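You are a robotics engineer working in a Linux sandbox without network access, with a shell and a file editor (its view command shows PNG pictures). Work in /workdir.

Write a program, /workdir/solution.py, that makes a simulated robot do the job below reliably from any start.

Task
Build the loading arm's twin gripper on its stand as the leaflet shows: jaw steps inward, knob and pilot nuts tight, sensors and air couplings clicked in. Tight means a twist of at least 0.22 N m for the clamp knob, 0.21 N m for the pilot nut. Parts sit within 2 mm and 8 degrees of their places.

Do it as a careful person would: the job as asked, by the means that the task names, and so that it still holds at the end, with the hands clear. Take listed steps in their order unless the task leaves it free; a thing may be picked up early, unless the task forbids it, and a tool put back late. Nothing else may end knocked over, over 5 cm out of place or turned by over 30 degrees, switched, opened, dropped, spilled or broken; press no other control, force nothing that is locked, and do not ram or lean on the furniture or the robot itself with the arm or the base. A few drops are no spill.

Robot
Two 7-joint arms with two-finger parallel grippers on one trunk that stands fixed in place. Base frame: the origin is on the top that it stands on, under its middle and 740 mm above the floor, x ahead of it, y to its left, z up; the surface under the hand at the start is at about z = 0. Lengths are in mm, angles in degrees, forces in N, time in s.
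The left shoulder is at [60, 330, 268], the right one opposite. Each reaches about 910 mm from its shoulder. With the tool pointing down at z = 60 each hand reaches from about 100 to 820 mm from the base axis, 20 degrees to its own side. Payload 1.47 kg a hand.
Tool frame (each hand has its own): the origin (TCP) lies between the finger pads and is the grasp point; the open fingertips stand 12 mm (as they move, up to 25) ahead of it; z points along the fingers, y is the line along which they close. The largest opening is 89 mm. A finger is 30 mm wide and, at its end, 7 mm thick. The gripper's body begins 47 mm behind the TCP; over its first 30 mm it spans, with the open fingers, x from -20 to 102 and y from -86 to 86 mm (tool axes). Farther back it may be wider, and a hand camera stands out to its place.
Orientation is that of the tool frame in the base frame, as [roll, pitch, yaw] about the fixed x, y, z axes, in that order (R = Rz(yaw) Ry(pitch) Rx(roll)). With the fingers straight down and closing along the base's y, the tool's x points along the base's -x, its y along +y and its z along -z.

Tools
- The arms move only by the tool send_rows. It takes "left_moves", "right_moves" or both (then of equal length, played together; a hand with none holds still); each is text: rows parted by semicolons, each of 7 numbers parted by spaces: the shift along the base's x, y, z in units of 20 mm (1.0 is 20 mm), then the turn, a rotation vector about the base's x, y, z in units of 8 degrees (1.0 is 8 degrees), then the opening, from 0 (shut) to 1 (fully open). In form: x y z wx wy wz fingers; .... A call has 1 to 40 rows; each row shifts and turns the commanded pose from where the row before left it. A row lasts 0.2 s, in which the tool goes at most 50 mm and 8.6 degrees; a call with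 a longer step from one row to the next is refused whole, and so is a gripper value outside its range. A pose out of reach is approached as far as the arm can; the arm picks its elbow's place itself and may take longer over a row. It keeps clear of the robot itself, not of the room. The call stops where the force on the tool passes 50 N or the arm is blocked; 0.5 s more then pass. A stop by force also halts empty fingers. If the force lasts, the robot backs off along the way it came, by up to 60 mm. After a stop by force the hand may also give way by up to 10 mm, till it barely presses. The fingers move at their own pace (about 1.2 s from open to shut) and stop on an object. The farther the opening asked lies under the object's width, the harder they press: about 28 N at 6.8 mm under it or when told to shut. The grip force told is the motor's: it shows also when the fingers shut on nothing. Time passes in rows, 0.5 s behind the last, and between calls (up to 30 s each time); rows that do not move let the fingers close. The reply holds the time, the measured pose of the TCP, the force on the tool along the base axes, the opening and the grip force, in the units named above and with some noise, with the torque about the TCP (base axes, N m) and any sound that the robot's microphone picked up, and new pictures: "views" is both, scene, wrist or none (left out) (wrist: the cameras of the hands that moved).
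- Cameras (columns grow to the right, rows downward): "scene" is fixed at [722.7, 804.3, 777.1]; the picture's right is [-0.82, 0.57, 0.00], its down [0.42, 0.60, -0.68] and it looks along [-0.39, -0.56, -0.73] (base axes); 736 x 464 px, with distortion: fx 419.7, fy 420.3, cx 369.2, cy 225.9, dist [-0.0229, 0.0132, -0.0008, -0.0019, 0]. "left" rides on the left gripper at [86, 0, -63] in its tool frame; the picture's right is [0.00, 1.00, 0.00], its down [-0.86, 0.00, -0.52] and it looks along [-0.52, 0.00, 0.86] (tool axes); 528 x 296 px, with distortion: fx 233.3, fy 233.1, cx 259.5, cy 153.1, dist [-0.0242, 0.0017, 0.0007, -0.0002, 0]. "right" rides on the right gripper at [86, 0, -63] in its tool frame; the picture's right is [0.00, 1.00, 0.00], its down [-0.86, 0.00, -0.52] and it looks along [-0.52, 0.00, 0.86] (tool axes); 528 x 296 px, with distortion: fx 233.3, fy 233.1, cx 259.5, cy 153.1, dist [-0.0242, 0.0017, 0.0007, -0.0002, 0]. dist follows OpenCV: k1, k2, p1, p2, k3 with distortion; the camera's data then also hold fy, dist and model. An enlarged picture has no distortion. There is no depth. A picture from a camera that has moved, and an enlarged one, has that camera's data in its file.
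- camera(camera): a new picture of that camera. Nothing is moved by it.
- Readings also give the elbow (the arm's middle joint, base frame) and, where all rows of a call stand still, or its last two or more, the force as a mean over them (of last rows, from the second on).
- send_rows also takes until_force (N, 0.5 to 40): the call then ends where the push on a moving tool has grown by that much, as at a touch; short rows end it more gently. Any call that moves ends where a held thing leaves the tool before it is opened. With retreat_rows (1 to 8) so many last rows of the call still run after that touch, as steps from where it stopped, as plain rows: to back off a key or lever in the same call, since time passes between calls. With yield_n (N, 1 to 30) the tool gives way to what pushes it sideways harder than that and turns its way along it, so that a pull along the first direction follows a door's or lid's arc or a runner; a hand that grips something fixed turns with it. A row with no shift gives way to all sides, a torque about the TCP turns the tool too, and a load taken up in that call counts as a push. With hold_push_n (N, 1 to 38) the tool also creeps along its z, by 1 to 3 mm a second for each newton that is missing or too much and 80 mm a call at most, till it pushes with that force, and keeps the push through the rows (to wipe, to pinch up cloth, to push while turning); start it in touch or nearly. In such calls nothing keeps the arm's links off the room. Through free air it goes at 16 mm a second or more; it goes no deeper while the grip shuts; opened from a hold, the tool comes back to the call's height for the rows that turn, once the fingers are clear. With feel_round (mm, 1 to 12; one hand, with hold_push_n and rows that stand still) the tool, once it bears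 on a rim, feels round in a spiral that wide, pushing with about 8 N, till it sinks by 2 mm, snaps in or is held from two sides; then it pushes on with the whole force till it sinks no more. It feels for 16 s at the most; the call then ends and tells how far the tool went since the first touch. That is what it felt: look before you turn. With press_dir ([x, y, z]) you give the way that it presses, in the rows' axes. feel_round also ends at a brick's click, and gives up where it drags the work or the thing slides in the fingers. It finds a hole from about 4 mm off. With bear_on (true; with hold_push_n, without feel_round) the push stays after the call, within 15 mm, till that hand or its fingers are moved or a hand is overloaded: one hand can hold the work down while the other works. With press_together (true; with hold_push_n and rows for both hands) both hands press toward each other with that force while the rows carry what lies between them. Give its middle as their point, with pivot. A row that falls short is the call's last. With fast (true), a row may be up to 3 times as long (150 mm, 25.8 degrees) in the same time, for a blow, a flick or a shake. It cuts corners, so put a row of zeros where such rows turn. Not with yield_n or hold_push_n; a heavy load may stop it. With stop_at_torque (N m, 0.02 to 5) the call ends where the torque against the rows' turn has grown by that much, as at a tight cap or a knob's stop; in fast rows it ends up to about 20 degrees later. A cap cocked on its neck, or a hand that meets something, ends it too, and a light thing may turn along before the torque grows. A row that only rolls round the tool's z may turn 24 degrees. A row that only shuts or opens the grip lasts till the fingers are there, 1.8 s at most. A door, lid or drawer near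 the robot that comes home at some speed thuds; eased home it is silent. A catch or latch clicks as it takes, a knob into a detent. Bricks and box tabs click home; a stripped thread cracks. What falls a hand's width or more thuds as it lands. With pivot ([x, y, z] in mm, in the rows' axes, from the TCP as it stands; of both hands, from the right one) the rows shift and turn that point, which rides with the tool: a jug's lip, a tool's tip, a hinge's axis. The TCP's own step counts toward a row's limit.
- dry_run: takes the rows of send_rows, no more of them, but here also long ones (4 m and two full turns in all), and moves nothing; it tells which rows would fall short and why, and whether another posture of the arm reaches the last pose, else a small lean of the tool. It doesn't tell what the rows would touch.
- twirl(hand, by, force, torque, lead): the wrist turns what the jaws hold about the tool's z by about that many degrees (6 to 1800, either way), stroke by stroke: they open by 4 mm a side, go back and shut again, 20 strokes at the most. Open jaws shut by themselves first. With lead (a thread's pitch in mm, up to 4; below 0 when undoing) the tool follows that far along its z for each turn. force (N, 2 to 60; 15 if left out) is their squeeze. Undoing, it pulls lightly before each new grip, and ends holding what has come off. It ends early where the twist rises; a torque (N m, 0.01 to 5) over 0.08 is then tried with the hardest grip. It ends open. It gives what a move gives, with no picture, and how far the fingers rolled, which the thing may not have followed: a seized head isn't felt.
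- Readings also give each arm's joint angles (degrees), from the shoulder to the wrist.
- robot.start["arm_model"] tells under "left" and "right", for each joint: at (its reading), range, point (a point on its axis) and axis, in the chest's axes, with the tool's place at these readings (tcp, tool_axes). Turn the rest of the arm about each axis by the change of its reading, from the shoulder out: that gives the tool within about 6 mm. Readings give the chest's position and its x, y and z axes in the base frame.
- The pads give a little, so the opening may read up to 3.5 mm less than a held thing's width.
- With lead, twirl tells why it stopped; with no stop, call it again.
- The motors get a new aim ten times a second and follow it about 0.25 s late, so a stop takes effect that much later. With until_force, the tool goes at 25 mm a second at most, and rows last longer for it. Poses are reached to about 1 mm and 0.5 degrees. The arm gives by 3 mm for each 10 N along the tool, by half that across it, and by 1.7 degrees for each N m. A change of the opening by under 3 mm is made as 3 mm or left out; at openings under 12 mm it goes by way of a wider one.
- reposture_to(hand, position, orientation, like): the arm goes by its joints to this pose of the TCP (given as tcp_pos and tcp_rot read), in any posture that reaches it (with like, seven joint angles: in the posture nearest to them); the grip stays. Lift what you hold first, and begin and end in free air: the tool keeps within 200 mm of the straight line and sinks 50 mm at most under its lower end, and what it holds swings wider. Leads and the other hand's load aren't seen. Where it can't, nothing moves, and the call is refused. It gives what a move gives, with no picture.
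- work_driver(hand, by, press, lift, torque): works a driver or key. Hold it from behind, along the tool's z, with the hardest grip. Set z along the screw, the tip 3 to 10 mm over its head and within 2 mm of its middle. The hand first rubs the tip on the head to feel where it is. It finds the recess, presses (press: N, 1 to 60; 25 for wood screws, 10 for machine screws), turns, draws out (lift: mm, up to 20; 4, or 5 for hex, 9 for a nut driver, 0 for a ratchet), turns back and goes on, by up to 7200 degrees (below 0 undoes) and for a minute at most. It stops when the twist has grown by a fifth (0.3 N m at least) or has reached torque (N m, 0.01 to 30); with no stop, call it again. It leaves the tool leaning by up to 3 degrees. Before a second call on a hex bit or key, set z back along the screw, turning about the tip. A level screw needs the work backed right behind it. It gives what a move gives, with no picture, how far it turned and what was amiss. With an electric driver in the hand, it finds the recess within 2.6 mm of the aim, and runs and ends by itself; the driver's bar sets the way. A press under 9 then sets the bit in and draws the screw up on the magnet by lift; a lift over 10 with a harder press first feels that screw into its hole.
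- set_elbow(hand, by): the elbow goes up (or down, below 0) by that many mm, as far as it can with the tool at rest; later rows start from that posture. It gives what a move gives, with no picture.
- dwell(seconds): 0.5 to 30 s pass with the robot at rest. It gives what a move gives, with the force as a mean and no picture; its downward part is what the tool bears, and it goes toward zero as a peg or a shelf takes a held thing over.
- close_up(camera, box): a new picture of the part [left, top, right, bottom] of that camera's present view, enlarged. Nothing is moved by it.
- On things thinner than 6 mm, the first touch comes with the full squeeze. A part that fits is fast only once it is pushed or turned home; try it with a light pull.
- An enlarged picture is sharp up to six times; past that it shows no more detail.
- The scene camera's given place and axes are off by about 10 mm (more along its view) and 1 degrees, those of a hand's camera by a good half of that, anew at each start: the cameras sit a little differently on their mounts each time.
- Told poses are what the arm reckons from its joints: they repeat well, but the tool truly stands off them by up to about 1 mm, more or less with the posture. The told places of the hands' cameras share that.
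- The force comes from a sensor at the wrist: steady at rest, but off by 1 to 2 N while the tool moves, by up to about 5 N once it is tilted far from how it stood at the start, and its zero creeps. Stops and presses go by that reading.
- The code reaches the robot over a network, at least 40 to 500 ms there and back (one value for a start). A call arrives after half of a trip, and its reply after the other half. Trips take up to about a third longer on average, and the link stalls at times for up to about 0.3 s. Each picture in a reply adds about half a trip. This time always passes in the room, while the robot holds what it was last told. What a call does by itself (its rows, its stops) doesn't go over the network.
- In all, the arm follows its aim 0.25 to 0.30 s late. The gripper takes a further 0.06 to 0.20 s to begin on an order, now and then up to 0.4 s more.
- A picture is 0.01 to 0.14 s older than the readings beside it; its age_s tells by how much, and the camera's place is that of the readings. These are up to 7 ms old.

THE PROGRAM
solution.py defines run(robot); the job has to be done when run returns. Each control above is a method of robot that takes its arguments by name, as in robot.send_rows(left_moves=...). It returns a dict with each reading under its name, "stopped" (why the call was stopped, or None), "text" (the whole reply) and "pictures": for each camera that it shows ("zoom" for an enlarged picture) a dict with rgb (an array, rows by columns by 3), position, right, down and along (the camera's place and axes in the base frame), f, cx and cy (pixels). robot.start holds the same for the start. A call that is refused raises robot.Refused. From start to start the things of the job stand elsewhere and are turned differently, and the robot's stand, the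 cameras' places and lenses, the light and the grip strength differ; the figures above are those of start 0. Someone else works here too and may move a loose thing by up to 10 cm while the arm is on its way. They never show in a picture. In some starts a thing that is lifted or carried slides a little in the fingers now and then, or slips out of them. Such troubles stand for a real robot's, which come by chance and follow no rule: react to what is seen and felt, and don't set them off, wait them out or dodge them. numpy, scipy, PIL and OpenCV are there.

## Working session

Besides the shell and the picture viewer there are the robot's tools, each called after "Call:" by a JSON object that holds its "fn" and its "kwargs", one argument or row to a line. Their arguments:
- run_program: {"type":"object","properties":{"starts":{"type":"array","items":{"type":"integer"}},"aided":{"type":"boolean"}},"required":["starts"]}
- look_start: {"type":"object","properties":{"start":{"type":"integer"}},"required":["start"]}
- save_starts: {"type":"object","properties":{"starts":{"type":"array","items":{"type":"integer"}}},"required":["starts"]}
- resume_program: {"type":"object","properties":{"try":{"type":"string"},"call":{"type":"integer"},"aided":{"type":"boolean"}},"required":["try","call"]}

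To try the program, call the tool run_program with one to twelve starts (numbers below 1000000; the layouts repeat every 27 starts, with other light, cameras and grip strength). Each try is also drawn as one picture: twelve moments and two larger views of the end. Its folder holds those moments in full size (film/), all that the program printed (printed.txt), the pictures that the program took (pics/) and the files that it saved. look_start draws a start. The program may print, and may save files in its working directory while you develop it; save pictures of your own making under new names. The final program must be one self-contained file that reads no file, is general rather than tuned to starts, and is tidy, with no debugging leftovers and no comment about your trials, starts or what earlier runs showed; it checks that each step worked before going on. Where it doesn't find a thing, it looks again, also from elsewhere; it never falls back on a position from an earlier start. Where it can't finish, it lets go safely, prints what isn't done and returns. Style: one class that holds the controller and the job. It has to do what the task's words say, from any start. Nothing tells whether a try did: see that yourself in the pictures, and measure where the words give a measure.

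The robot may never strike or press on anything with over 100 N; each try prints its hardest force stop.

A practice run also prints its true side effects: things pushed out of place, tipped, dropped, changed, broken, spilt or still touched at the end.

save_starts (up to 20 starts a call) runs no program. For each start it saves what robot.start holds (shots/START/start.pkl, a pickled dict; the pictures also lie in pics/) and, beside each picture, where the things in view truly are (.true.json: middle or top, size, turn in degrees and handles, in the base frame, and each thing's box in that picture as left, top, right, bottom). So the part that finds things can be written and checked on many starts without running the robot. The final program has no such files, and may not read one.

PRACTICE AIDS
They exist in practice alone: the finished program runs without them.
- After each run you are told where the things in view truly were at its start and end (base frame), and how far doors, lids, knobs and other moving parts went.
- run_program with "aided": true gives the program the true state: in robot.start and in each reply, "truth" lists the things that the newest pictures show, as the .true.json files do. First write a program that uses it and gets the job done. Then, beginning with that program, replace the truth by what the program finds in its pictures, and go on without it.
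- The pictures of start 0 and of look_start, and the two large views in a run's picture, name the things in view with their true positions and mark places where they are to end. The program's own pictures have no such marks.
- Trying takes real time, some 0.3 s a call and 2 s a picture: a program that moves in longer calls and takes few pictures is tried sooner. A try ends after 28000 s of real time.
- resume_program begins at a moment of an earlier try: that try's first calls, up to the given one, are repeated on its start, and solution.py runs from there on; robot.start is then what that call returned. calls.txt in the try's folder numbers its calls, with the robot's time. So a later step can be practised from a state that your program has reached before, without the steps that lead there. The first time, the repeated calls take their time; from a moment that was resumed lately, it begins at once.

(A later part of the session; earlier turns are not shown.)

```bash
cd /workdir && cat src/d_vision.py src/e_detect.py
```

```text
# ---------------------------------------------------------------- seeing

def pixels(view, points):
    """Where points, given in the camera's frame, show in its picture."""
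    depth = np.maximum(points[..., 2:], 1.0)
    return view['centre'] + view['f'] * points[..., :2] / depth


def camera_pose(picture):
    axes = np.c_[picture['right'], picture['down'], picture['along']]
    return pose_of(picture['position'], Rotation.from_matrix(axes).as_matrix())


def view_of(picture, pose, fingers):
    """A picture made ready for matching, with its camera's pose and the shapes in front of it."""
    raw = picture['rgb'].astype(np.float32)
    image = cv2.GaussianBlur(raw, (0, 0), 0.9)
    return dict(image=image, grain=1.0 + np.median(np.abs(raw - image)), f=picture['f'],
                centre=np.array([picture['cx'], picture['cy']]), pose=pose, fingers=fingers)


def on_plane(view, spots, height):
    """The points at a height over the bench that pixels show."""
    flat = (np.asarray(spots) - view['centre']) / view['f']
    rays = flat @ view['pose'][:3, :2].T + view['pose'][:3, 2]
    return view['pose'][:3, 3] + rays * (height - view['pose'][2, 3]) / np.minimum(rays[..., 2:], -1e-3)


def nearest_edges(view, spots, normals, reach):
    """For each spot the way along its normal to the likeliest edge, and how clear that edge is."""
    steps = np.arange(-reach - 1, reach + 1.01, 0.5)
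    grid = (spots[:, None] + steps[:, None] * normals[:, None]).astype(np.float32)
    profile = cv2.remap(view['image'], grid[..., 0], grid[..., 1], cv2.INTER_LINEAR,
                        borderMode=cv2.BORDER_REPLICATE)
    slope = np.linalg.norm(profile[:, 2:] - profile[:, :-2], axis=2)
    before, peak, after, steps = slope[:, :-2], slope[:, 1:-1], slope[:, 2:], steps[2:-2]
    contrast = (peak / (0.05 * profile[:, 2:-2].mean(2) + view['grain'])) ** 2
    clarity = np.where((peak >= before) & (peak > after), contrast / (contrast + 1), 0)
    best = np.arange(len(spots)), np.argmax(clarity * np.exp(-1.5 * (steps / reach) ** 2), 1)
    bend = np.minimum(before[best] - 2 * peak[best] + after[best], -1e-6)
    return steps[best[1]] + np.clip(0.25 * (before[best] - after[best]) / bend, -0.5, 0.5), clarity[best]


def seen_edges(view, solids, pose, camera, blockers):
    """The edge points of a model that show in a view, with their directions, in the model's frame."""
    to_camera = inverse(camera) @ pose
    size = max(np.max(s['high'] - s['low']) for s in solids)
    spacing = np.clip(4 * np.linalg.norm(to_camera[:3, 3]) / view['f'], max(1.0, size / 120), 3.0)
    points, directions = edge_points(solids, inverse(to_camera)[:3, 3], spacing)
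    local = place(to_camera, points)
    spots = pixels(view, local)
    keep = (local[:, 2] > 20) & (spots > 3).all(1) & (spots < np.array(view['image'].shape[1::-1]) - 4).all(1)
    keep &= np.abs((unit(local) * (directions @ to_camera[:3, :3].T)).sum(1)) < 0.97
    keep[keep] = ~hidden_by(blockers, place(pose, points[keep]), camera[:3, 3])
    return points[keep], directions[keep]


def level_edges(view, solids, pose, blockers):
    """How many mm of a model's edges are found that run across a picture, and so tell its height."""
    points, directions = seen_edges(view, solids, pose, view['pose'], blockers)
    if len(points) < 12:
        return 0.0
    to_camera = inverse(view['pose']) @ pose
    spots, scale = pixels(view, place(to_camera, points)), view['f'] / np.median(place(to_camera, points)[:, 2])
    steps = 10 * (pixels(view, place(to_camera, points + 0.1 * directions)) - spots) / scale
    miss, clarity = nearest_edges(view, spots, unit(steps)[:, ::-1] * [-1, 1], max(2.0, 0.7 * scale))
    found = clarity * np.exp(-(miss / max(1.3, 0.4 * scale)) ** 2)
    return (found - 0.1) @ (steps[:, 0] * unit(steps)[:, 0])


def fit_edges(sights, spread, reaches):
    """Finds the unknowns that lay models' edges on the pictures' edges.

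    A sight is (view, solids, blockers, poses), where poses(unknowns) gives the model's and the
    camera's pose. The unknowns start at zero and are expected within spread; reaches lists, round
    by round, how far from the model an edge is sought. Returns the unknowns and, for each sight,
    the share of its edge points that lie on a clear edge.
    """
    spread = np.asarray(spread, float)
    free, unknowns = np.flatnonzero(spread > 0), np.zeros(len(spread))
    edges, shares = {}, np.zeros(len(sights))
    for round_, reach in enumerate(reaches):
        slopes, misses = [np.diag(3 / spread[free])], [-3 * unknowns[free] / spread[free]]
        for i, (view, solids, blockers, poses) in enumerate(sights):
            pose, camera = poses(unknowns)
            if round_ % 4 == 0:
                edges[i] = seen_edges(view, solids, pose, camera, blockers)
            points, directions = edges[i]
            if len(points) < 12:
                shares[i] = 0
                continue
            local = place(inverse(camera) @ pose, points)
            spots = pixels(view, local)
            tangents = unit(pixels(view, place(inverse(camera) @ pose, points + 0.1 * directions)) - spots)
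            normals = tangents[:, ::-1] * [-1, 1]
            scale = view['f'] / np.median(local[:, 2])
            window = max(2.0, reach * scale)
            miss, clarity = nearest_edges(view, spots, normals, window)
            weight = np.sqrt(clarity / (1 + (miss / (0.35 * window)) ** 2))
            slope = np.empty((len(points), len(free)))
            for column, j in enumerate(free):
                pose, camera = poses(unknowns + 0.01 * (np.arange(len(spread)) == j))
                moved = pixels(view, place(inverse(camera) @ pose, points))
                slope[:, column] = ((moved - spots) * normals).sum(1) / 0.01
            slopes.append(slope * weight[:, None])
            misses.append(miss * weight)
            shares[i] = np.mean(clarity * np.exp(-(miss / max(1.3, 0.4 * scale)) ** 2))
        if len(free):
            unknowns[free] += np.linalg.lstsq(np.vstack(slopes), np.concatenate(misses), rcond=None)[0]
    return unknowns, shares


def fit_pose(views, solids, pose, spread, reaches, blockers=NOTHING):
    """A model's pose fitted to views, each of which may be a little off, and the share of its edges that are found."""
    sights = [(view, solids, np.vstack([view['fingers'], blockers]),
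               lambda change, view=view, i=i: (nudged(pose, change[:6]), view['pose'] @ frame(*change[6 + 2 * i:][:2])))
              for i, view in enumerate(views)]
    change, shares = fit_edges(sights, [*spread] + [0.5 * (len(views) > 1)] * 2 * len(views), reaches)
    return nudged(pose, change), shares.mean()


# ---------------------------------------------------------------- finding things

EDGE_TURNS = 8
BORDER = 150
MAIN_COLOUR = {'knob': 'black', 'body': 'grey', 'piston': 'yellow', 'jaw': 'black', 'cover': 'red', 'nut': 'grey',
               'coupling': 'yellow', 'sensor': 'yellow'}


def ramp(value, low, high):
    return np.clip((value - low) / (high - low), 0, 1)


def blurred(image, sigma):
    return cv2.GaussianBlur(image, (0, 0), sigma)


def colours_in(image, likely):
    """How much each pixel differs from the bench, and how well it suits each of the colours."""
    red, green, blue = np.log(image + 6).transpose(2, 0, 1)
    tone = np.dstack([(red + green + blue) / 3, blurred(red - green, 0.8), blurred(green - blue, 0.8)])
    plain = (np.abs(tone[..., 1] - 0.05) < 0.15) & (np.abs(tone[..., 2] - 0.1) < 0.2)
    sample = tone[plain & likely] if (plain & likely).sum() > 300 else tone.reshape(-1, 3)
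    bench = np.median(sample[sample[:, 0] > np.percentile(sample[:, 0], 75) - 0.4], axis=0)
    small, local = tone[::3, ::3] - bench, np.zeros(3, np.float32)
    for limits, sigma in (((0.5, 0.04, 0.045), 9), ((0.2, 0.025, 0.03), 5), ((0.12, 0.02, 0.025), 4)):
        bare = np.float32(np.exp(-(((small - local) / limits) ** 4).sum(2, keepdims=True)))
        local = np.float32((blurred(small * bare, sigma) + 0.01 * local) / (blurred(bare, sigma)[..., None] + 0.01))
    light, warm, sand = (tone - bench - cv2.resize(local, tone.shape[1::-1])).transpose(2, 0, 1)
    odd = np.maximum.reduce([ramp(-light, 0.18, 0.42), ramp(light, 0.08, 0.2), ramp(-warm - sand, 0.025, 0.065),
                             ramp(np.hypot(warm, sand), 0.08, 0.16)])
    hues = {'yellow': ramp(sand, 0.2, 0.5) * ramp(sand - warm, 0.1, 0.3),
            'red': ramp(warm, 0.2, 0.5) * ramp(warm - sand, 0.1, 0.3),
            'blue': ramp(-warm - sand, 0.35, 0.6) * ramp(-sand, 0.12, 0.3),
            'green': ramp(-warm, 0.1, 0.22) * ramp(sand - warm, 0.05, 0.2),
            'wood': ramp(np.minimum(warm, sand), 0.08, 0.18) * ramp(np.abs(sand - warm), 0.3, 0.2)}
    dull = odd * (1 - np.maximum.reduce(list(hues.values())))
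    hues.update(black=dull * ramp(-light, 0.25, 0.75), grey=dull * ramp(light, -1.25, -0.7),
                white=dull * ramp(light, -0.45, -0.05))
    return odd, hues


def edge_maps(image, grain):
    """How clear an edge each pixel shows, for each direction of the edge's normal."""
    dx, dy = (cv2.Sobel(image, -1, *order, ksize=1) for order in ((1, 0), (0, 1)))
    xx, yy, xy = (dx * dx).sum(2), (dy * dy).sum(2), (dx * dy).sum(2)
    contrast = (xx + yy) / (0.1 * image.mean(2) + 2 * grain) ** 2
    angle = np.arange(EDGE_TURNS)[:, None, None] * 2 * np.pi / EDGE_TURNS
    agreement = (np.cos(angle) * (xx - yy) + np.sin(angle) * 2 * xy) / (xx + yy + 1e-6)
    return contrast / (contrast + 1) * np.maximum(agreement, 0) ** 2


def with_colours(view, point=None, boxes=NOTHING):
    """A copy of a view at about a pixel per mm at a point, or at the bench, with maps of its colours."""
    if point is None:
        point = on_plane(view, np.array(view['image'].shape[1::-1]) / 2, 0)
    shrink = min(1.0, 1.3 * np.linalg.norm(point - view['pose'][:3, 3]) / view['f'])
    image = cv2.resize(view['image'], None, fx=shrink, fy=shrink, interpolation=cv2.INTER_AREA)
    view = dict(view, image=image, f=view['f'] * shrink, centre=(view['centre'] + 0.5) * shrink - 0.5, full=view)
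    grid = np.dstack(np.meshgrid(*(np.arange(4, size, 8) for size in image.shape[1::-1])))
    likely = ~hidden_by(np.vstack([boxes, view['fingers']]), on_plane(view, grid.reshape(-1, 2), 0), view['pose'][:3, 3])
    likely = cv2.resize(np.uint8(likely.reshape(grid.shape[:2])), image.shape[1::-1]) > 0
    view['odd'], view['hues'] = colours_in(image, likely)
    return view


def with_evidence(view, point=None, boxes=NOTHING):
    """A view with its colours and with maps of what speaks for each colour and each direction of edge."""
    view = with_colours(view, point, boxes)
    maps = [1.3 * view['hues'][colour] + 0.7 * view['odd'] - 1 for colour in COLOURS]
    maps[COLOURS.index('grey')] += 0.6 * (1 - view['odd'])      # bright metal may mirror the bench
    maps = np.array([*maps, *(edge_maps(view['image'], view['grain']) - 0.3)], np.float16)
    return dict(view, maps=np.pad(maps, ((0, 0), (BORDER, BORDER), (BORDER, BORDER))))


def painted(view, solids, pose, stride=1):
    """The pixels that a model covers in a view, and the numbers of their colours."""
    to_camera = inverse(view['pose']) @ pose
    level = inverse(to_camera)[2, 3]
    solids = sorted((s for s in solids if s['colour']), key=lambda s: -abs(level - (s['low'][2] + s['high'][2]) / 2))
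    clouds = [np.clip(pixels(view, place(to_camera @ s['pose'], s['corners'])), -900, 1500) / stride for s in solids]
    origin = np.floor(np.vstack(clouds).min(0))
    labels = np.zeros(np.int32(np.vstack(clouds).max(0) - origin + 2)[::-1] * 2, np.uint8)
    for solid, cloud in zip(solids, clouds):
        cv2.fillConvexPoly(labels, cv2.convexHull(np.int32((cloud - origin) * 16)),
                           COLOURS.index(solid['colour']) + 1, shift=3)
    y, x = np.nonzero(labels[::2, ::2])
    return np.int32(np.c_[x, y] + origin) * stride, labels[2 * y, 2 * x].astype(int) - 1


def in_picture(view, spots, margin=0):
    return ((spots >= margin) & (spots < np.array(view['image'].shape[1::-1]) - margin)).all(-1)


def cover_of(view, solids, pose):
    """Which pixels of a view a model covers or touches."""
    mask = np.zeros(view['image'].shape[:2], np.uint8)
    spots = painted(view, solids, pose)[0]
    mask[tuple(spots[in_picture(view, spots)].T[::-1])] = 1
    return cv2.dilate(mask, np.ones((5, 5))) > 0


def edge_layers(view, to_camera, points, directions):
    """The numbers of the maps that hold the evidence for a model's edge points."""
    dx, dy = (pixels(view, place(to_camera, points + 0.1 * directions)) - pixels(view, place(to_camera, points))).T
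    return len(COLOURS) + np.int32(np.round((np.arctan2(dy, dx) / np.pi + 0.5) * EDGE_TURNS)) % EDGE_TURNS


def best_shift(view, solids, pose, reach, with_edges, blockers=NOTHING):
    """The evidence for a model, in mm squared, and the shift in pixels at which it is greatest."""
    scale = view['f'] / np.linalg.norm(pose[:3, 3] - view['pose'][:3, 3])
    stride = 2 if len(solids) < 14 and solids[0]['high'][0] < 20 else 3
    spots, layers = painted(view, solids, pose, stride)
    weights = np.full(len(spots), (stride / scale) ** 2)
    if with_edges:
        to_camera = inverse(view['pose']) @ pose
        points, directions = seen_edges(view, solids, pose, view['pose'], blockers)
        spots = np.vstack([spots, np.int32(np.round(pixels(view, place(to_camera, points))))])
        layers = np.r_[layers, edge_layers(view, to_camera, points, directions)]
        weights = np.r_[weights, np.full(len(points), 12.0)]
    keep = in_picture(view, spots, -20)
    steps = np.arange(0, min(reach * scale, BORDER - 22) + 1, 1 if with_edges else 2).astype(int)
    shifts = np.dstack(np.meshgrid(*[np.r_[-steps[:0:-1], steps]] * 2)).reshape(-1, 2)
    _, height, width = view['maps'].shape
    starts = (layers[keep] * height + spots[keep, 1] + BORDER) * width + spots[keep, 0] + BORDER
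    evidence = np.concatenate([np.float32(weights[keep]) @ view['maps'].take(starts[:, None] + batch)
                               for batch in np.array_split(shifts @ [1, width], len(shifts) // 500 + 1)])
    return evidence.max(), shifts[evidence.argmax()]


def slid(view, kind, pose, reach, with_edges):
    """The greatest evidence for a thing that may lie up to reach from a pose, and its pose there."""
    evidence, shift = best_shift(view, MODELS[kind], pose, reach, with_edges, view['fingers'])
    middle = place(pose, MIDDLES[kind])
    moved = on_plane(view, pixels(view, place(inverse(view['pose']), middle)) + shift, middle[2])
    return evidence, pose_of(pose[:3, 3] + moved - middle, pose[:3, :3])


def shown_share(view, kind, pose, boxes):
    """How much of a thing's outline lies in the picture with nothing in front of it."""
    points = place(pose, MIDDLES[kind] + 0.85 * (CORNERS[kind][::3] - MIDDLES[kind]))
    local = place(inverse(view['pose']), points)
    shown = in_picture(view, pixels(view, local), 2) & (local[:, 2] > 20)
< truncated lines 264-280 >
...e 0.85),
                range=np.linalg.norm(pose[:3, 3] - views[0]['pose'][:3, 3]))


def convincing(thing, expected=False):
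    """Whether a fit shows a real part; where one is expected, it may be as pale as the bench."""
    colour = thing['colour'] + 0.4 * expected
    return thing['edges'] > 0.33 and colour > 0.3 and thing['edges'] + colour / 2 > 0.7


def part_at(view, pixel, kinds, boxes, level=0.0):
    """The loose part that explains the picture round a pixel best, or None."""
    spot = np.r_[on_plane(view, pixel, level + 12)[:2], level]
    rough = []
    for kind in kinds:
        reach = 30 if kind == 'body' else 16
        tries = [(*slid(view, kind, rested(kind, rotation, spot), reach, False), kind) for rotation in attitudes(kind)]
        tries.sort(key=lambda entry: -entry[0])
        rough += tries[:8] + [entry for entry in tries[8:] if lies_as_usual(kind, entry[1])][:8]
    most = max(entry[0] for entry in rough)
    closer = [(*slid(view, kind, pose, 5, True), kind) for evidence, pose, kind in rough if evidence > 0.3 * most]
    closer.sort(key=lambda entry: -entry[0] * (1 if lies_as_usual(entry[2], entry[1]) else 0.85))
    found = [examined([view], kind, pose, boxes) for _, pose, kind in closer[:5]]
    found = [thing for thing in found if convincing(thing) and not overlaps(thing, boxes)]
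    return max(found, key=lambda thing: thing['evidence'], default=None)


def overlaps(thing, boxes):
    return (distances(boxes, place(thing['pose'], filling(thing['kind']))) < 0).any(0).mean() > 0.15


def accounted_for(view, marks, boxes, on_bench):
    """Which of the marked pixels show the fingers, bounding shapes or something off the bench."""
    y, x = np.nonzero(marks[::3, ::3] > 0.2)
    points = on_plane(view, 3 * np.c_[x, y], 1)
    covered = np.zeros(marks[::3, ::3].shape, bool)
    covered[y, x] = hidden_by(grown(np.vstack([boxes, view['fingers']]), 2.5), points, view['pose'][:3, 3])
    covered[y, x] |= ~on_bench(points)
    return np.kron(covered, np.ones((3, 3), bool))[:marks.shape[0], :marks.shape[1]]


def kinds_at(view, pixel, scale):
    """The kinds of part that the colours round a pixel leave possible."""
    x, y = np.int32(pixel)
    reach = int(14 * scale)
    area = {colour: hue[max(y - reach, 0):y + reach, max(x - reach, 0):x + reach].sum() / scale ** 2
            for colour, hue in view['hues'].items()}
    needs = {'cover': area['red'] > 120, 'piston': area['yellow'] > 120, 'sensor': area['yellow'] > 50,
             'coupling': area['yellow'] > 15 and area['white'] + area['blue'] > 10,
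             'jaw': area['black'] > 70, 'knob': area['black'] > 250,
             'nut': area['grey'] > 150, 'body': area['grey'] > 300}
    return [kind for kind, possible in needs.items() if possible]


def parts_in(view, sought, boxes, known, on_bench):
    """The loose parts of the kinds sought that lie on the bench in a view, besides those that are known."""
    eye, hues = view['pose'][:3, 3], view['hues']
    left = np.float32(view['odd'] * (1 - np.maximum.reduce([hues['blue'], hues['green'], hues['wood']])))
    scale = view['f'] / np.linalg.norm(on_plane(view, np.array(left.shape[::-1]) / 2, 10) - eye)
    found = []
    for thing in known:
        left[cover_of(view, MODELS[thing['kind']], thing['pose'])] = 0
    left[accounted_for(view, left, boxes, on_bench)] = 0
    surround = blurred(np.float32(view['odd']), 30 * scale)
    for _ in range(24):
        bulk = blurred(left, 4 * scale) * (surround < 0.85)
        y, x = np.unravel_index(bulk.argmax(), bulk.shape)
        if bulk[y, x] < 0.42:
            break
        others = np.vstack([boxes] + [thing['boxes'] for thing in known + found])
        kinds = [kind for kind in kinds_at(view, (x, y), scale) if kind in sought]
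        thing = part_at(view, (x, y), kinds, others) if kinds else None
        if thing:
            found.append(thing)
            left[cover_of(view, MODELS[thing['kind']], thing['pose'])] = 0
        cv2.circle(left, (int(x), int(y)), int((6 if thing else 14) * scale), 0, -1)
    return found


def without(view, kind, boxes, on_bench):
    """A copy of a view in which known shapes of a like colour speak neither for nor against a kind of part."""
    colour = MAIN_COLOUR[kind]
    alike = [colour, 'black', {'black': 'grey', 'grey': 'white'}.get(colour, colour)]
    known = accounted_for(view, view['hues'][colour], boxes[np.isin(boxes[:, 16], list(map(COLOURS.index, alike)))],
                          on_bench)
    maps = view['maps'].copy()
    maps[COLOURS.index(colour), np.pad(known, BORDER)] = 0
    return dict(view, maps=maps, strange=np.float32(view['hues'][colour] * ~known))


def shows(view, points, boxes):
    local = place(inverse(view['pose']), points)
    shown = in_picture(view, pixels(view, local), 6) & (local[:, 2] > 20)
    shown[shown] = ~hidden_by(np.vstack([boxes, view['fingers']]), points[shown], view['pose'][:3, 3])
    return shown


def strange_points(views, boxes):
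    """Points just over the bench or a thing on it where views agree on an unexplained patch, the likeliest first."""
    bulks, points = [blurred(view['strange'], 4) for view in views], [np.zeros((0, 3))]
    for view, bulk in zip(views, bulks):
        y, x = np.nonzero((bulk == cv2.dilate(bulk, np.ones((15, 15)))) & (bulk > 0.2))
        rays = on_plane(view, np.c_[x, y][np.argsort(-bulk[y, x])[:40]], np.arange(8, 115, 5)[:, None, None])
        rays = rays.reshape(-1, 3)
        room = np.minimum(distances(boxes, rays).min(0), rays[:, 2])
        points.append(rays[(room > 0) & (room < 16) & shows(view, rays, boxes)])
    points = np.vstack(points)
    total, count = np.zeros(len(points)), np.full(len(points), 0.5)
    for view, bulk in zip(views, bulks):
        shown = shows(view, points, boxes)
        total[shown] += bulk[tuple(np.int32(pixels(view, place(inverse(view['pose']), points[shown]))).T[::-1])]
        count += shown
    score = total / count
    while score.max(initial=0) > 0.15:
        best = points[score.argmax()]
        score[np.linalg.norm(points - best, axis=1) < 25] = 0
        yield best


def part_round(views, kind, point, boxes):
    """The part that lies round a point, flat on the bench or in any other way, from several views; or None."""
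    by_eye = {tuple(view['pose'][:3, 3] // 20): view for view in views if shows(view, point[None], boxes)[0]}
    views = sorted(by_eye.values(), key=lambda view: np.linalg.norm(view['pose'][:3, 3] - point))[:3]

    def centred(pose, reach, with_edges):
        middle, slopes, misses, total = place(pose, MIDDLES[kind]), [0.1 * np.eye(3)], [np.zeros(3)], 0
        for view in views:
            evidence, shift = best_shift(view, MODELS[kind], pose, reach, with_edges, view['fingers'])
            local = place(inverse(view['pose']), middle)
            slopes.append(np.c_[np.eye(2), -local[:2] / local[2]] @ view['pose'][:3, :3].T)
            misses.append(shift * local[2] / view['f'])
            total += evidence
        return total, frame(*np.linalg.lstsq(np.vstack(slopes), np.concatenate(misses), rcond=None)[0]) @ pose

    def best(poses, count, reach, with_edges):
        found = sorted((centred(pose, reach, with_edges) for pose in poses), key=lambda entry: -entry[0])
        return [pose for _, pose in found[:count]]

    def about(point, rotations):
        return [pose_of(point - rotation @ MIDDLES[kind], rotation) for rotation in rotations]

    if not views:
        return None
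    pale = MAIN_COLOUR[kind] == 'grey'
    point = place(best(about(point, attitudes(kind)[::5]), 1, 14, pale)[0], MIDDLES[kind])
    found = [examined(views, kind, rested(kind, pose[:3, :3], place(pose, MIDDLES[kind]) * [1, 1, 0]), boxes)
             for way in RESTING[kind] for pose in best(best(about(point, attitudes(kind, way)), 8, 7, pale), 2, 3, True)]
    for pose in best(best(about(point, all_attitudes(kind)), 60, 7, kind == 'nut'), 6, 3, True):
        for _ in range(2):
            thing = examined(views, kind, pose, boxes, (3, 3, 3, 10, 10, 10))
            pose = thing['pose']
        if place(pose, CORNERS[kind])[:, 2].min() > -3:
            found.append(dict(thing, evidence=0.85 * thing['evidence']))
    found = [thing for thing in found if convincing(thing, expected=thing['edges'] > 0.44)]
    return max((thing for thing in found if not overlaps(thing, boxes)), key=lambda fit: fit['evidence'], default=None)


def rough_poses(views, kind, colour, boxes=NOTHING, least=0.3):
    """The places where a big thing's footprint covers much of its colour in plan, the best first."""
    cell, solids = 5.0, [solid for solid in MODELS[kind] if solid['colour'] == colour]
    x, y = np.meshgrid(np.arange(-100, 1000, cell), np.arange(-800, 800, cell), indexing='ij')
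    plan = np.stack([x, y, np.full(x.shape, solids[0]['high'][2])], -1)
    total, count = np.zeros(x.shape, np.float32), np.zeros(x.shape, np.float32)
    for view in (with_colours(view, boxes=boxes) for view in views):
        local = place(inverse(view['pose']), plan)
        spots = np.float32(pixels(view, local))
        hue = cv2.remap(np.float32(view['hues'][colour]), spots[..., 0], spots[..., 1], cv2.INTER_LINEAR)
        shown = in_picture(view, spots) & (local[..., 2] > 20)
        marked = shown & (hue > 0.2)
        shown[marked] = ~hidden_by(np.vstack([boxes, view['fingers']]), plan[marked], view['pose'][:3, 3])
        total, count = total + hue * shown, count + shown
    steps, yaws = np.arange(-38, 39) * cell, np.arange(-180, 0, 3.0)
    patch = np.stack([*np.meshgrid(steps, steps, indexing='ij'), np.full((77, 77), 3.0)], -1).reshape(-1, 3)
    scores = []
    for yaw in yaws:
        away = distances(bounds(solids, frame(yaw=yaw)), patch).min(0).reshape(77, 77)
        mask = np.float32((away <= 0) - 0.6 * ((away > 4) & (away < 24))) / (away <= 0).sum()
        scores.append(cv2.filter2D(total / np.maximum(count, 1), -1, np.float32(mask), borderType=cv2.BORDER_CONSTANT))
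    scores, poses = np.array(scores), []
    while len(poses) < 3 and scores.max() > least:
        k, i, j = np.unravel_index(scores.argmax(), scores.shape)
        poses.append(frame(x[i, j], y[i, j], yaw=yaws[k]))
        scores[:, np.hypot(x - x[i, j], y - y[i, j]) < 120] = 0
    return poses


def big_thing(views, kind, poses, reach, boxes=NOTHING):
    """A big thing fitted to the views that show most of it, from the best of some rough poses; or None."""
    shares = [shown_share(view, kind, poses[0], boxes) for view in views]
    views = [with_evidence(views[i], poses[0][:3, 3], boxes) for i in np.argsort(shares)[::-1][:3] if shares[i] > 0.45]
    if not views:
        return None
    free = [4, 4, 4, 8, 8, 3] if kind == 'bar' else [4, 4, 0, 0, 0, 3]
    found = []
    for _, pose in sorted((slid(views[0], kind, pose, reach, True) for pose in poses), key=lambda e: -e[0])[:3]:
        pose, edges = fit_pose([view['full'] for view in views], MODELS[kind], pose, free,
                               [4, 3, 3, 2, 2, 1.5, 1, 1], boxes)
        evidence = sum(best_shift(view, MODELS[kind], pose, 0, True, view['fingers'])[0] for view in views)
        found.append(dict(thing_at(kind, pose), sure=True, edges=edges, evidence=evidence))
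    best = max(found, key=lambda thing: thing['evidence'])
    return best if best['edges'] > 0.3 and best['evidence'] > 0 else None


def lies_about(kind, pose):
    """The poses to try for a big thing whose footprint is roughly known."""
    lies = [(12, 0), (0, 0), (9.5, 18), (9.5, -18)] if kind == 'bar' else [(0, 0)]
    return [pose @ frame(yaw=flip + turned) @ frame(z=height, roll=roll)
            for flip in (0, 180) for turned in (0, -2.5, 2.5) for height, roll in lies]


def leans_about(pose):
    """The poses to try for a bar that has fallen on other things."""
    return [pose @ frame(yaw=flip + turned) @ frame(z=height, roll=roll, pitch=pitch)
            for flip, turned, height, roll, pitch
            in itertools.product((0, 180), (-3, 3), (12, 25, 38), (0, -18, 18, -36, 36), (0, -6, 6))]


def leaflet_in(view, stand):
    """The leaflet's pose: where, behind the stand, its outline and its frames lie on most edges of a view."""
    points, directions = edge_points(LEAFLET, np.array([0, -500, 600.0]), 20)
    shifts = np.arange(-130, 131, 3.0)[:, None] * [1, 0, 0]
    maps, best = np.array([blurred(np.float32(layer), 1.0) for layer in view['maps']]), (-np.inf, None)
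    to_camera = inverse(view['pose']) @ stand
    for yaw, back in itertools.product(np.arange(-21, 21.1, 1.5), range(150, 301, 3)):
        pose = frame(y=back, yaw=yaw)
        layers = edge_layers(view, to_camera @ pose, points, directions)
        spots = pixels(view, place(to_camera, place(pose, points) + shifts[:, None]))
        x, y = np.clip(np.int32(spots + BORDER + 0.5), 0, np.array(maps.shape[:0:-1]) - 1).transpose(2, 0, 1)
        evidence = np.maximum(maps[layers, y, x], 0).mean(1)
        if evidence.max() > best[0]:
            best = evidence.max(), stand @ frame(*shifts[evidence.argmax()]) @ pose
    return best[1]


def in_sight(tool, points, farthest, boxes):
    """Which points a hand's camera sees well from a pose: over the fingers, near enough and from above."""
    camera = tool @ CAMERA_MOUNT
    local = place(inverse(camera), points)
    (across, down), ranges = (local[:, :2] / np.maximum(local[:, 2:], 1)).T, np.linalg.norm(local, axis=1)
    seen = (np.abs(across) < 1.02) & (down > -0.56) & (down < 0.1) & (ranges < min(farthest, camera[2, 3] / 0.6))
    seen[seen] = ~hidden_by(boxes, points[seen], camera[:3, 3])
    return seen


def rough_mount(view):
    """The place of a hand's camera on the tool, from where the open fingers show in its picture."""
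    view, best = with_evidence(view, view['tool'][:3, 3]), (-np.inf, None)
    for depth in range(-21, 22, 3):
        mount = CAMERA_MOUNT @ frame(z=depth)
        evidence, shift = best_shift(dict(view, pose=view['tool'] @ mount), finger_solids(view['opening']),
                                     view['tool'], 24, True)
        if evidence > best[0]:
            best = evidence, mount @ frame(*(-shift * inverse(mount)[2, 3] / view['f']))
    return best[1]


def calibrated(mount, finger_views, stand_views, stand):
    """A camera's mount and the stand's pose fitted together, and the share of edges found."""
    def camera(view, change):
        return view['tool'] @ mount @ nudged(frame(), change[:6])

    sights = [(view, finger_solids(view['opening']), NOTHING, lambda c, view=view: (view['tool'], camera(view, c)))
              for view in finger_views]
    sights += [(view, MODELS['stand'], view['fingers'], lambda c, view=view: (nudged(stand, c[6:]), camera(view, c)))
               for view in stand_views]
    change, shares = fit_edges(sights, [4, 4, 4, 0.6, 0.6, 0.6, 5, 5, 0.4, 0, 0, 2], [3, 2.5, 2, 1.5, 1.5, 1, 1, 0.7])
    return mount @ nudged(frame(), change[:6]), nudged(stand, change[6:]), np.median(shares)
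```

```bash
cd /workdir && sed -n 138,165p src/e_detect.py; cat src/f_plan.py
```

```text
def shown_share(view, kind, pose, boxes):
    """How much of a thing's outline lies in the picture with nothing in front of it."""
    points = place(pose, MIDDLES[kind] + 0.85 * (CORNERS[kind][::3] - MIDDLES[kind]))
    local = place(inverse(view['pose']), points)
    shown = in_picture(view, pixels(view, local), 2) & (local[:, 2] > 20)
    return np.mean(shown & ~hidden_by(np.vstack([view['fingers'], boxes]), points, view['pose'][:3, 3]))


def colour_match(view, kind, pose):
    spots, layers = painted(view, MODELS[kind], pose)
    keep = in_picture(view, spots)
    total = view['maps'][layers[keep], spots[keep, 1] + BORDER, spots[keep, 0] + BORDER].sum(dtype=float)
    return total / max(keep.sum(), 1)


def examined(views, kind, pose, boxes, free=(3, 3, 0, 0, 0, 10)):
    """A loose part fitted to views from a pose near its own, with how well it suits."""
    pose, edges = fit_pose([view['full'] for view in views], MODELS[kind], pose, free, [2.5, 2, 1.5, 1.2, 1, 0.7], boxes)
    evidence = np.mean([best_shift(view, MODELS[kind], pose, 1, True, view['fingers'])[0] for view in views])
    return dict(thing_at(kind, pose), edges=edges, shown=shown_share(views[0], kind, pose, boxes),
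                colour=np.mean([colour_match(view, kind, pose) for view in views]),
                evidence=evidence * edges ** 0.5 * (1 if lies_as_usual(kind, pose) else 0.85),
                range=np.linalg.norm(pose[:3, 3] - views[0]['pose'][:3, 3]))


def convincing(thing, expected=False):
    """Whether a fit shows a real part; where one is expected, it may be as pale as the bench."""
    colour = thing['colour'] + 0.4 * expected
# ---------------------------------------------------------------- the leaflet's steps and the ways to hold a part

# Each part and its seat in the stand's frame, in the leaflet's order.
STEPS = ([('bar', frame(z=BAR_SEAT)), ('knob', frame(z=BAR_TOP))]
         + [('body', frame(rod, 0, BAR_TOP)) for rod in RODS]
         + [('piston', frame(rod, 0, 52.2)) for rod in RODS]
         + [('jaw', frame(rod, 0, 65.5, yaw=slot) @ frame(25.15)) for rod in RODS for slot in SLOTS]
         + [('cover', frame(rod, 0, 75.8)) for rod in RODS]
         + [('nut', frame(rod, 0, 100)) for rod in RODS]
         + [('coupling', frame(x, -SOCKET_Y, 30)) for x in (-SOCKET_X, SOCKET_X)]
         + [('sensor', frame(x, SOCKET_Y, 30)) for x in (-SOCKET_X, SOCKET_X)])
SCREWS, PLUGS = ('knob', 'nut'), ('coupling', 'sensor')

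# How far over its seat a part first meets what guides it, and how far the tool may lean there.
ENTRY = {'bar': 28, 'knob': 16, 'body': 74, 'piston': 62, 'jaw': 10, 'cover': 38, 'nut': 14,
         'coupling': 10, 'sensor': 10}
SEAT_LEAN = {'bar': 12, 'coupling': 42, 'sensor': 42}
SLIDE_LIMIT = {'bar': 26, 'knob': 1.5, 'nut': 1.5, 'jaw': 1.5}     # the turn in the fingers that a lean can make up for
STANDOFF = 62.0             # the height from which a hand looks at a part before it takes it
HOVER = 22.0                # and over the entry, from which it looks at the seat

# Where the pads can take a part: the point between them, the tool's turn there, the width, and what it costs.
ACROSS, ALONG, UPRIGHT = frame(roll=180), frame(roll=180, yaw=90), frame(roll=90)
HOLDS = {
    'bar': [((0, 0, 12), ACROSS, 58, 0)] + [((x, 0, 6), frame(roll=180 + skew), 58 + bool(skew), 25 + 2 * abs(skew))
                                            for x in (-31, 31) for skew in (0, -10, 10, -17, 17)],
    'knob': [((0, 0, 21), ACROSS, 35, 0), ((0, 0, 16), UPRIGHT, 32, 40)],
    'body': [((0, 7, 27), ALONG, 58, 0)],
    'piston': [((0, 0, 36), ACROSS, 16, 0), ((0, 0, 11), ACROSS, 21, 20), ((0, 0, 22.5), UPRIGHT, 45, 40)],
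    'jaw': [((8, 0, 21.5), ACROSS, 12, 0), ((0, 0, 6.5), ALONG, 26, 20), ((10, 0, 14.4), UPRIGHT, 29, 40),
            ((4, 0, 13), ACROSS, 12, 15), ((0, 0, 17.5), ACROSS, 12, 35)]
    + [((10.2, y, 26), ALONG, 5.5, 30) for y in (-2.5, 2.5)]
    + [((0, 0, 6.5), frame(roll=180, yaw=side * skew), width, 45)
       for skew, width in ((18, 19), (36, 25), (54, 28), (72, 28)) for side in (-1, 1)],
    'cover': [((0, 0, 19), ACROSS, 26, 0), ((0, 0, 2.3), ACROSS, 48, 20)],
    'nut': [((0, 0, 12), ACROSS, 27, 0), ((0, 0, 17), ACROSS, 27, 15), ((0, 0, 11), UPRIGHT, 22, 40)],
    'coupling': [((0, 0, 28), ACROSS, 13, 0), ((0, 0, 12.5), ACROSS, 16, 30), ((0, 0, 19), UPRIGHT, 38, 40)],
    'sensor': [((0, 0, 32), ACROSS, 13, 0), ((0, 0, 12), ACROSS, 16, 30), ((0, 0, 21.8), UPRIGHT, 44, 40)],
}
# Where that point can lie on a pad: across it, back from its tip, and what that costs.
PAD_SPOTS = [(0, 9, 0), (0, 5.5, 6), (0, 4, 12)] + [
    (side * across, depth, cost) for side in (-1, 1) for across, depth, cost in ((9, 6, 10), (11, 4, 16), (12, 3, 26))]


def spins(kind):
    """The turns about its own axis that leave a part as it is."""
    count = {'bar': 1, 'jaw': 1, 'body': 3}.get(kind, 24)
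    return np.array([frame(yaw=360 * i / count) for i in range(count)])


@functools.lru_cache(maxsize=None)
def grips(kind):
    """The ways to hold a kind of part: the tool's pose in the part's frame, the width and a cost."""
    found, boxes = [], bounds(MODELS[kind], frame())
    is_round = len(spins(kind)) > 3
    for point, closing, width, hold_cost in HOLDS[kind]:
        angles = (0, 5) if is_round and closing is UPRIGHT else range(0, 360, 10)
        flips = (0,) if is_round and closing is ACROSS else (0, 180)
        tip, bulk = fingertip(width), hand_balls(width)[hand_balls(width)[:, 3] > 1]
        pads = [(x, side * (width / 2 + 1), tip - z) for x in range(-15, 16, 3) for z in range(0, 38, 3)
                for side in (-1, 1)]
        for flip, angle, (across, depth, cost) in itertools.product(flips, angles, PAD_SPOTS):
            if kind in SCREWS and closing is ACROSS and across and not angle:
                continue
            pose = frame(*point) @ closing @ frame(pitch=angle, yaw=flip) @ frame(across, 0, depth - tip)
            if ((distances(boxes, place(pose, bulk[:, :3])) - bulk[:, 3]).min() > 0
                    and not within(MODELS[kind], place(pose, pads)).any()):
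                found.append(dict(pose=pose, width=width, cost=hold_cost + cost))
    return found


@functools.lru_cache(maxsize=None)
def part_points(kind):
    """Points spread through a part, to keep it clear of other things."""
    return np.vstack([place(solid['pose'], list(itertools.product(*(
        np.linspace(low, high, int((high - low) / 18) + 2) for low, high in zip(solid['low'], solid['high'])))))
        for solid in MODELS[kind] if solid['colour']])


def stance(hand, tool, width, rise, boxes, slants):
    """The cost of coming down to a pose, the opening to do it with and the pose to start from; or None."""
    found = posture(hand, tool)
    if found is None:
        return None
    options, strain = [], (found[0][6] / 70) ** 2 + (found[0][4] / 40) ** 2
    sideways = unit(np.cross(UP, tool[:3, 1]))
    upward = np.cross(tool[:3, 1], sideways)
    for slack, cost in ((10, 0), (5, 8)):
        balls = np.vstack([hand_balls(width), hand_balls(width + slack)])
        below = min(clearance(hand, tool, balls, boxes), 7)
        for slant in slants if below > 0.7 else ():
            way = rise * (upward / upward[2] + slant * sideways)
            room = min(below, *(clearance(hand, frame(*share * way) @ tool, balls, boxes) for share in (0.25, 0.5, 1)))
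            if room > 0.7:
                options.append(dict(tool=tool, over=frame(*way) @ tool, opening=width + slack,
                                    cost=cost + strain + 4 * (7 - room) + 15 * abs(slant)))
            if room > min(below - 1, 4):
                break
        if options and options[-1]['cost'] < strain + 12:
            break
    return min(options, key=lambda option: option['cost'], default=None)


def stances(hand, kind, pose, boxes, rise, steepest=66, skew=8, bias=lambda tool: 0, slants=(0,), choice=None):
    """How a hand can stand at a part: the least cost for each grip, and a function that ranks a grip's stances."""
    choice = choice or grips(kind)
    widths = np.array([grip['width'] for grip in choice])
    tools = pose @ spins(kind) @ np.array([grip['pose'] for grip in choice])[:, None]
    lean = np.degrees(np.arccos(np.clip(-tools[..., 2, 2], -1, 1)))
    askew = np.degrees(np.arcsin(np.minimum(np.abs(tools[..., 2, 1]), 1)))
    usable = (lean <= steepest) & (askew < skew)
    for width in set(widths):
        these = usable & (widths == width)[:, None]
        balls = np.vstack([hand_balls(width), hand_balls(width + 5)])
        heights = tools[these][:, 2, :3] @ balls[:, :3].T + tools[these][:, 2, 3:]
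        usable[these] = (heights - 1.25 * balls[:, 3]).min(1) > 0.9
    least = np.where(usable, lean ** 2 / 100 + askew * (1 if kind == 'bar' else 2), np.inf)

    @functools.lru_cache(maxsize=None)
    def ranked(number):
        options = []
        for tool, cost in zip(tools[number], least[number]):
            found = cost < np.inf and stance(hand, tool, choice[number]['width'], rise, boxes, slants)
            if found:
                options.append(dict(found, cost=cost + found['cost'] + bias(tool)))
        return sorted(options, key=lambda option: option['cost'])

    return least.min(1), ranked


def cheapest(kind, start, end):
    """The best grip for taking a part from one set of stances to another, with its stances; or None."""
    costs = np.array([grip['cost'] for grip in grips(kind)])
    floor, found = costs + start[0] + end[0], []
    for number in np.argsort(floor):
        if len(found) == 5 or floor[number] >= min([np.inf] + [plan['cost'] for plan in found]):
            break
        if start[1](number) and end[1](number):
            take, puts = start[1](number)[0], end[1](number)
            found.append(dict(grip=number, take=take, puts=puts, cost=costs[number] + take['cost'] + puts[0]['cost']))
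    return min(found, key=lambda plan: plan['cost'], default=None)


def moves(hand, kind, takes, way, spots, boxes):
    """Plans for taking a part and laying it down in a certain way at one of some spots."""
    for spot, yaw in itertools.product(spots, range(0, period(kind, *way), 30)):
        goal = rested(kind, frame(0, 0, 0, *way, yaw)[:3, :3], spot)
        puts = stances(hand, kind, goal, boxes, STANDOFF)
        if np.isinf(takes[0] + puts[0]).all():
            return
        plan = cheapest(kind, takes, puts)
        if plan:
            settles = way in TILTED.get(kind, ())
            yield dict(plan, hand=hand, goal=rested(kind, frame(yaw=yaw)[:3, :3], spot) if settles else goal)


def ways_out(thing, boxes):
    """Level shifts that take a part into the open, the best first."""
    outline, found = place(thing['pose'], CORNERS[thing['kind']]) + 1.5 * UP, []
    for shift in (np.r_[polar(60, angle), 0] for angle in range(0, 360, 20)):
        rooms = [distances(boxes, outline + share * shift).min() for share in np.linspace(0, 1, 9)]
        if min(rooms) > min(rooms[0], 0.5) - 1:
            found.append((distances(boxes, (middle_of(thing) + shift) * [[1, 1, 0], [1, 1, 1]]).min(), shift))
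    return [shift for _, shift in sorted(found, key=lambda entry: -entry[0])[:4]]


def presses(thing):
    """Tool poses in which the shut fingertips bear on a part from above, with their costs."""
    middle, face = middle_of(thing), np.array(list(itertools.product((-12, 0, 12), (-7, 0, 7), [fingertip(5)])))
    tops = {(x // 7, y // 7): np.array([x, y, z + 2])
            for x, y, z in sorted(place(thing['pose'], filling(thing['kind'])), key=lambda point: point[2])}
    for lean, yaw, roll in itertools.product((0, 12, 30, 50, 68), range(0, 360, 20), (0, 90, -90)):
        rotation = (frame(pitch=-lean, yaw=yaw) @ frame(yaw=roll) @ DOWNWARD)[:3, :3]
        spots = face @ rotation.T
        for spot, top in itertools.product(spots[spots[:, 2] < spots[:, 2].min() + 5.5], tops.values()):
            if (lean or not roll) and (lean < 20 or spot[2] < spots[:, 2].min() + 1):
                off_centre = 2 * np.hypot(*(top - middle)[:2]) + np.linalg.norm(spot - spots[4]) / 2
                yield lean ** 2 / 100 + off_centre + middle[2] - top[2], pose_of(top - spot, rotation)


def drags(hand, thing, boxes, bias):
    """Plans for dragging a part into the open under the shut fingertips, the best first."""
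    shifts, balls = ways_out(thing, boxes), hand_balls(5)
    near = boxes[distances(boxes, middle_of(thing)[None])[:, 0] < 30]
    for _, tool in sorted(presses(thing) if shifts else [], key=lambda entry: entry[0] + bias(entry[1])):
        if (distances(near, place(tool, balls[:, :3])) - balls[:, 3]).min(initial=np.inf) > 0.7:
            take = stance(hand, tool, 0, STANDOFF, boxes, (0, 0.6, -0.6))
            for shift in shifts if take else ():
                if all(clearance(hand, frame(*share * shift) @ tool, balls, boxes) > 0.7 for share in (0.15, 0.5, 1)):
                    yield dict(hand=hand, thing=thing, take=take, shift=shift)


def ways_to_lay(kind, below=np.inf):
    """The ways to lay a part down that leave it tipped by less than an angle, the best first."""
    odd = sorted((upset(kind, frame(0, 0, 0, *way)), way) for way in RESTING[kind][1:])
    return RESTING[kind][:1] + TILTED.get(kind, []) + [way for angle, way in odd if angle < below]
```

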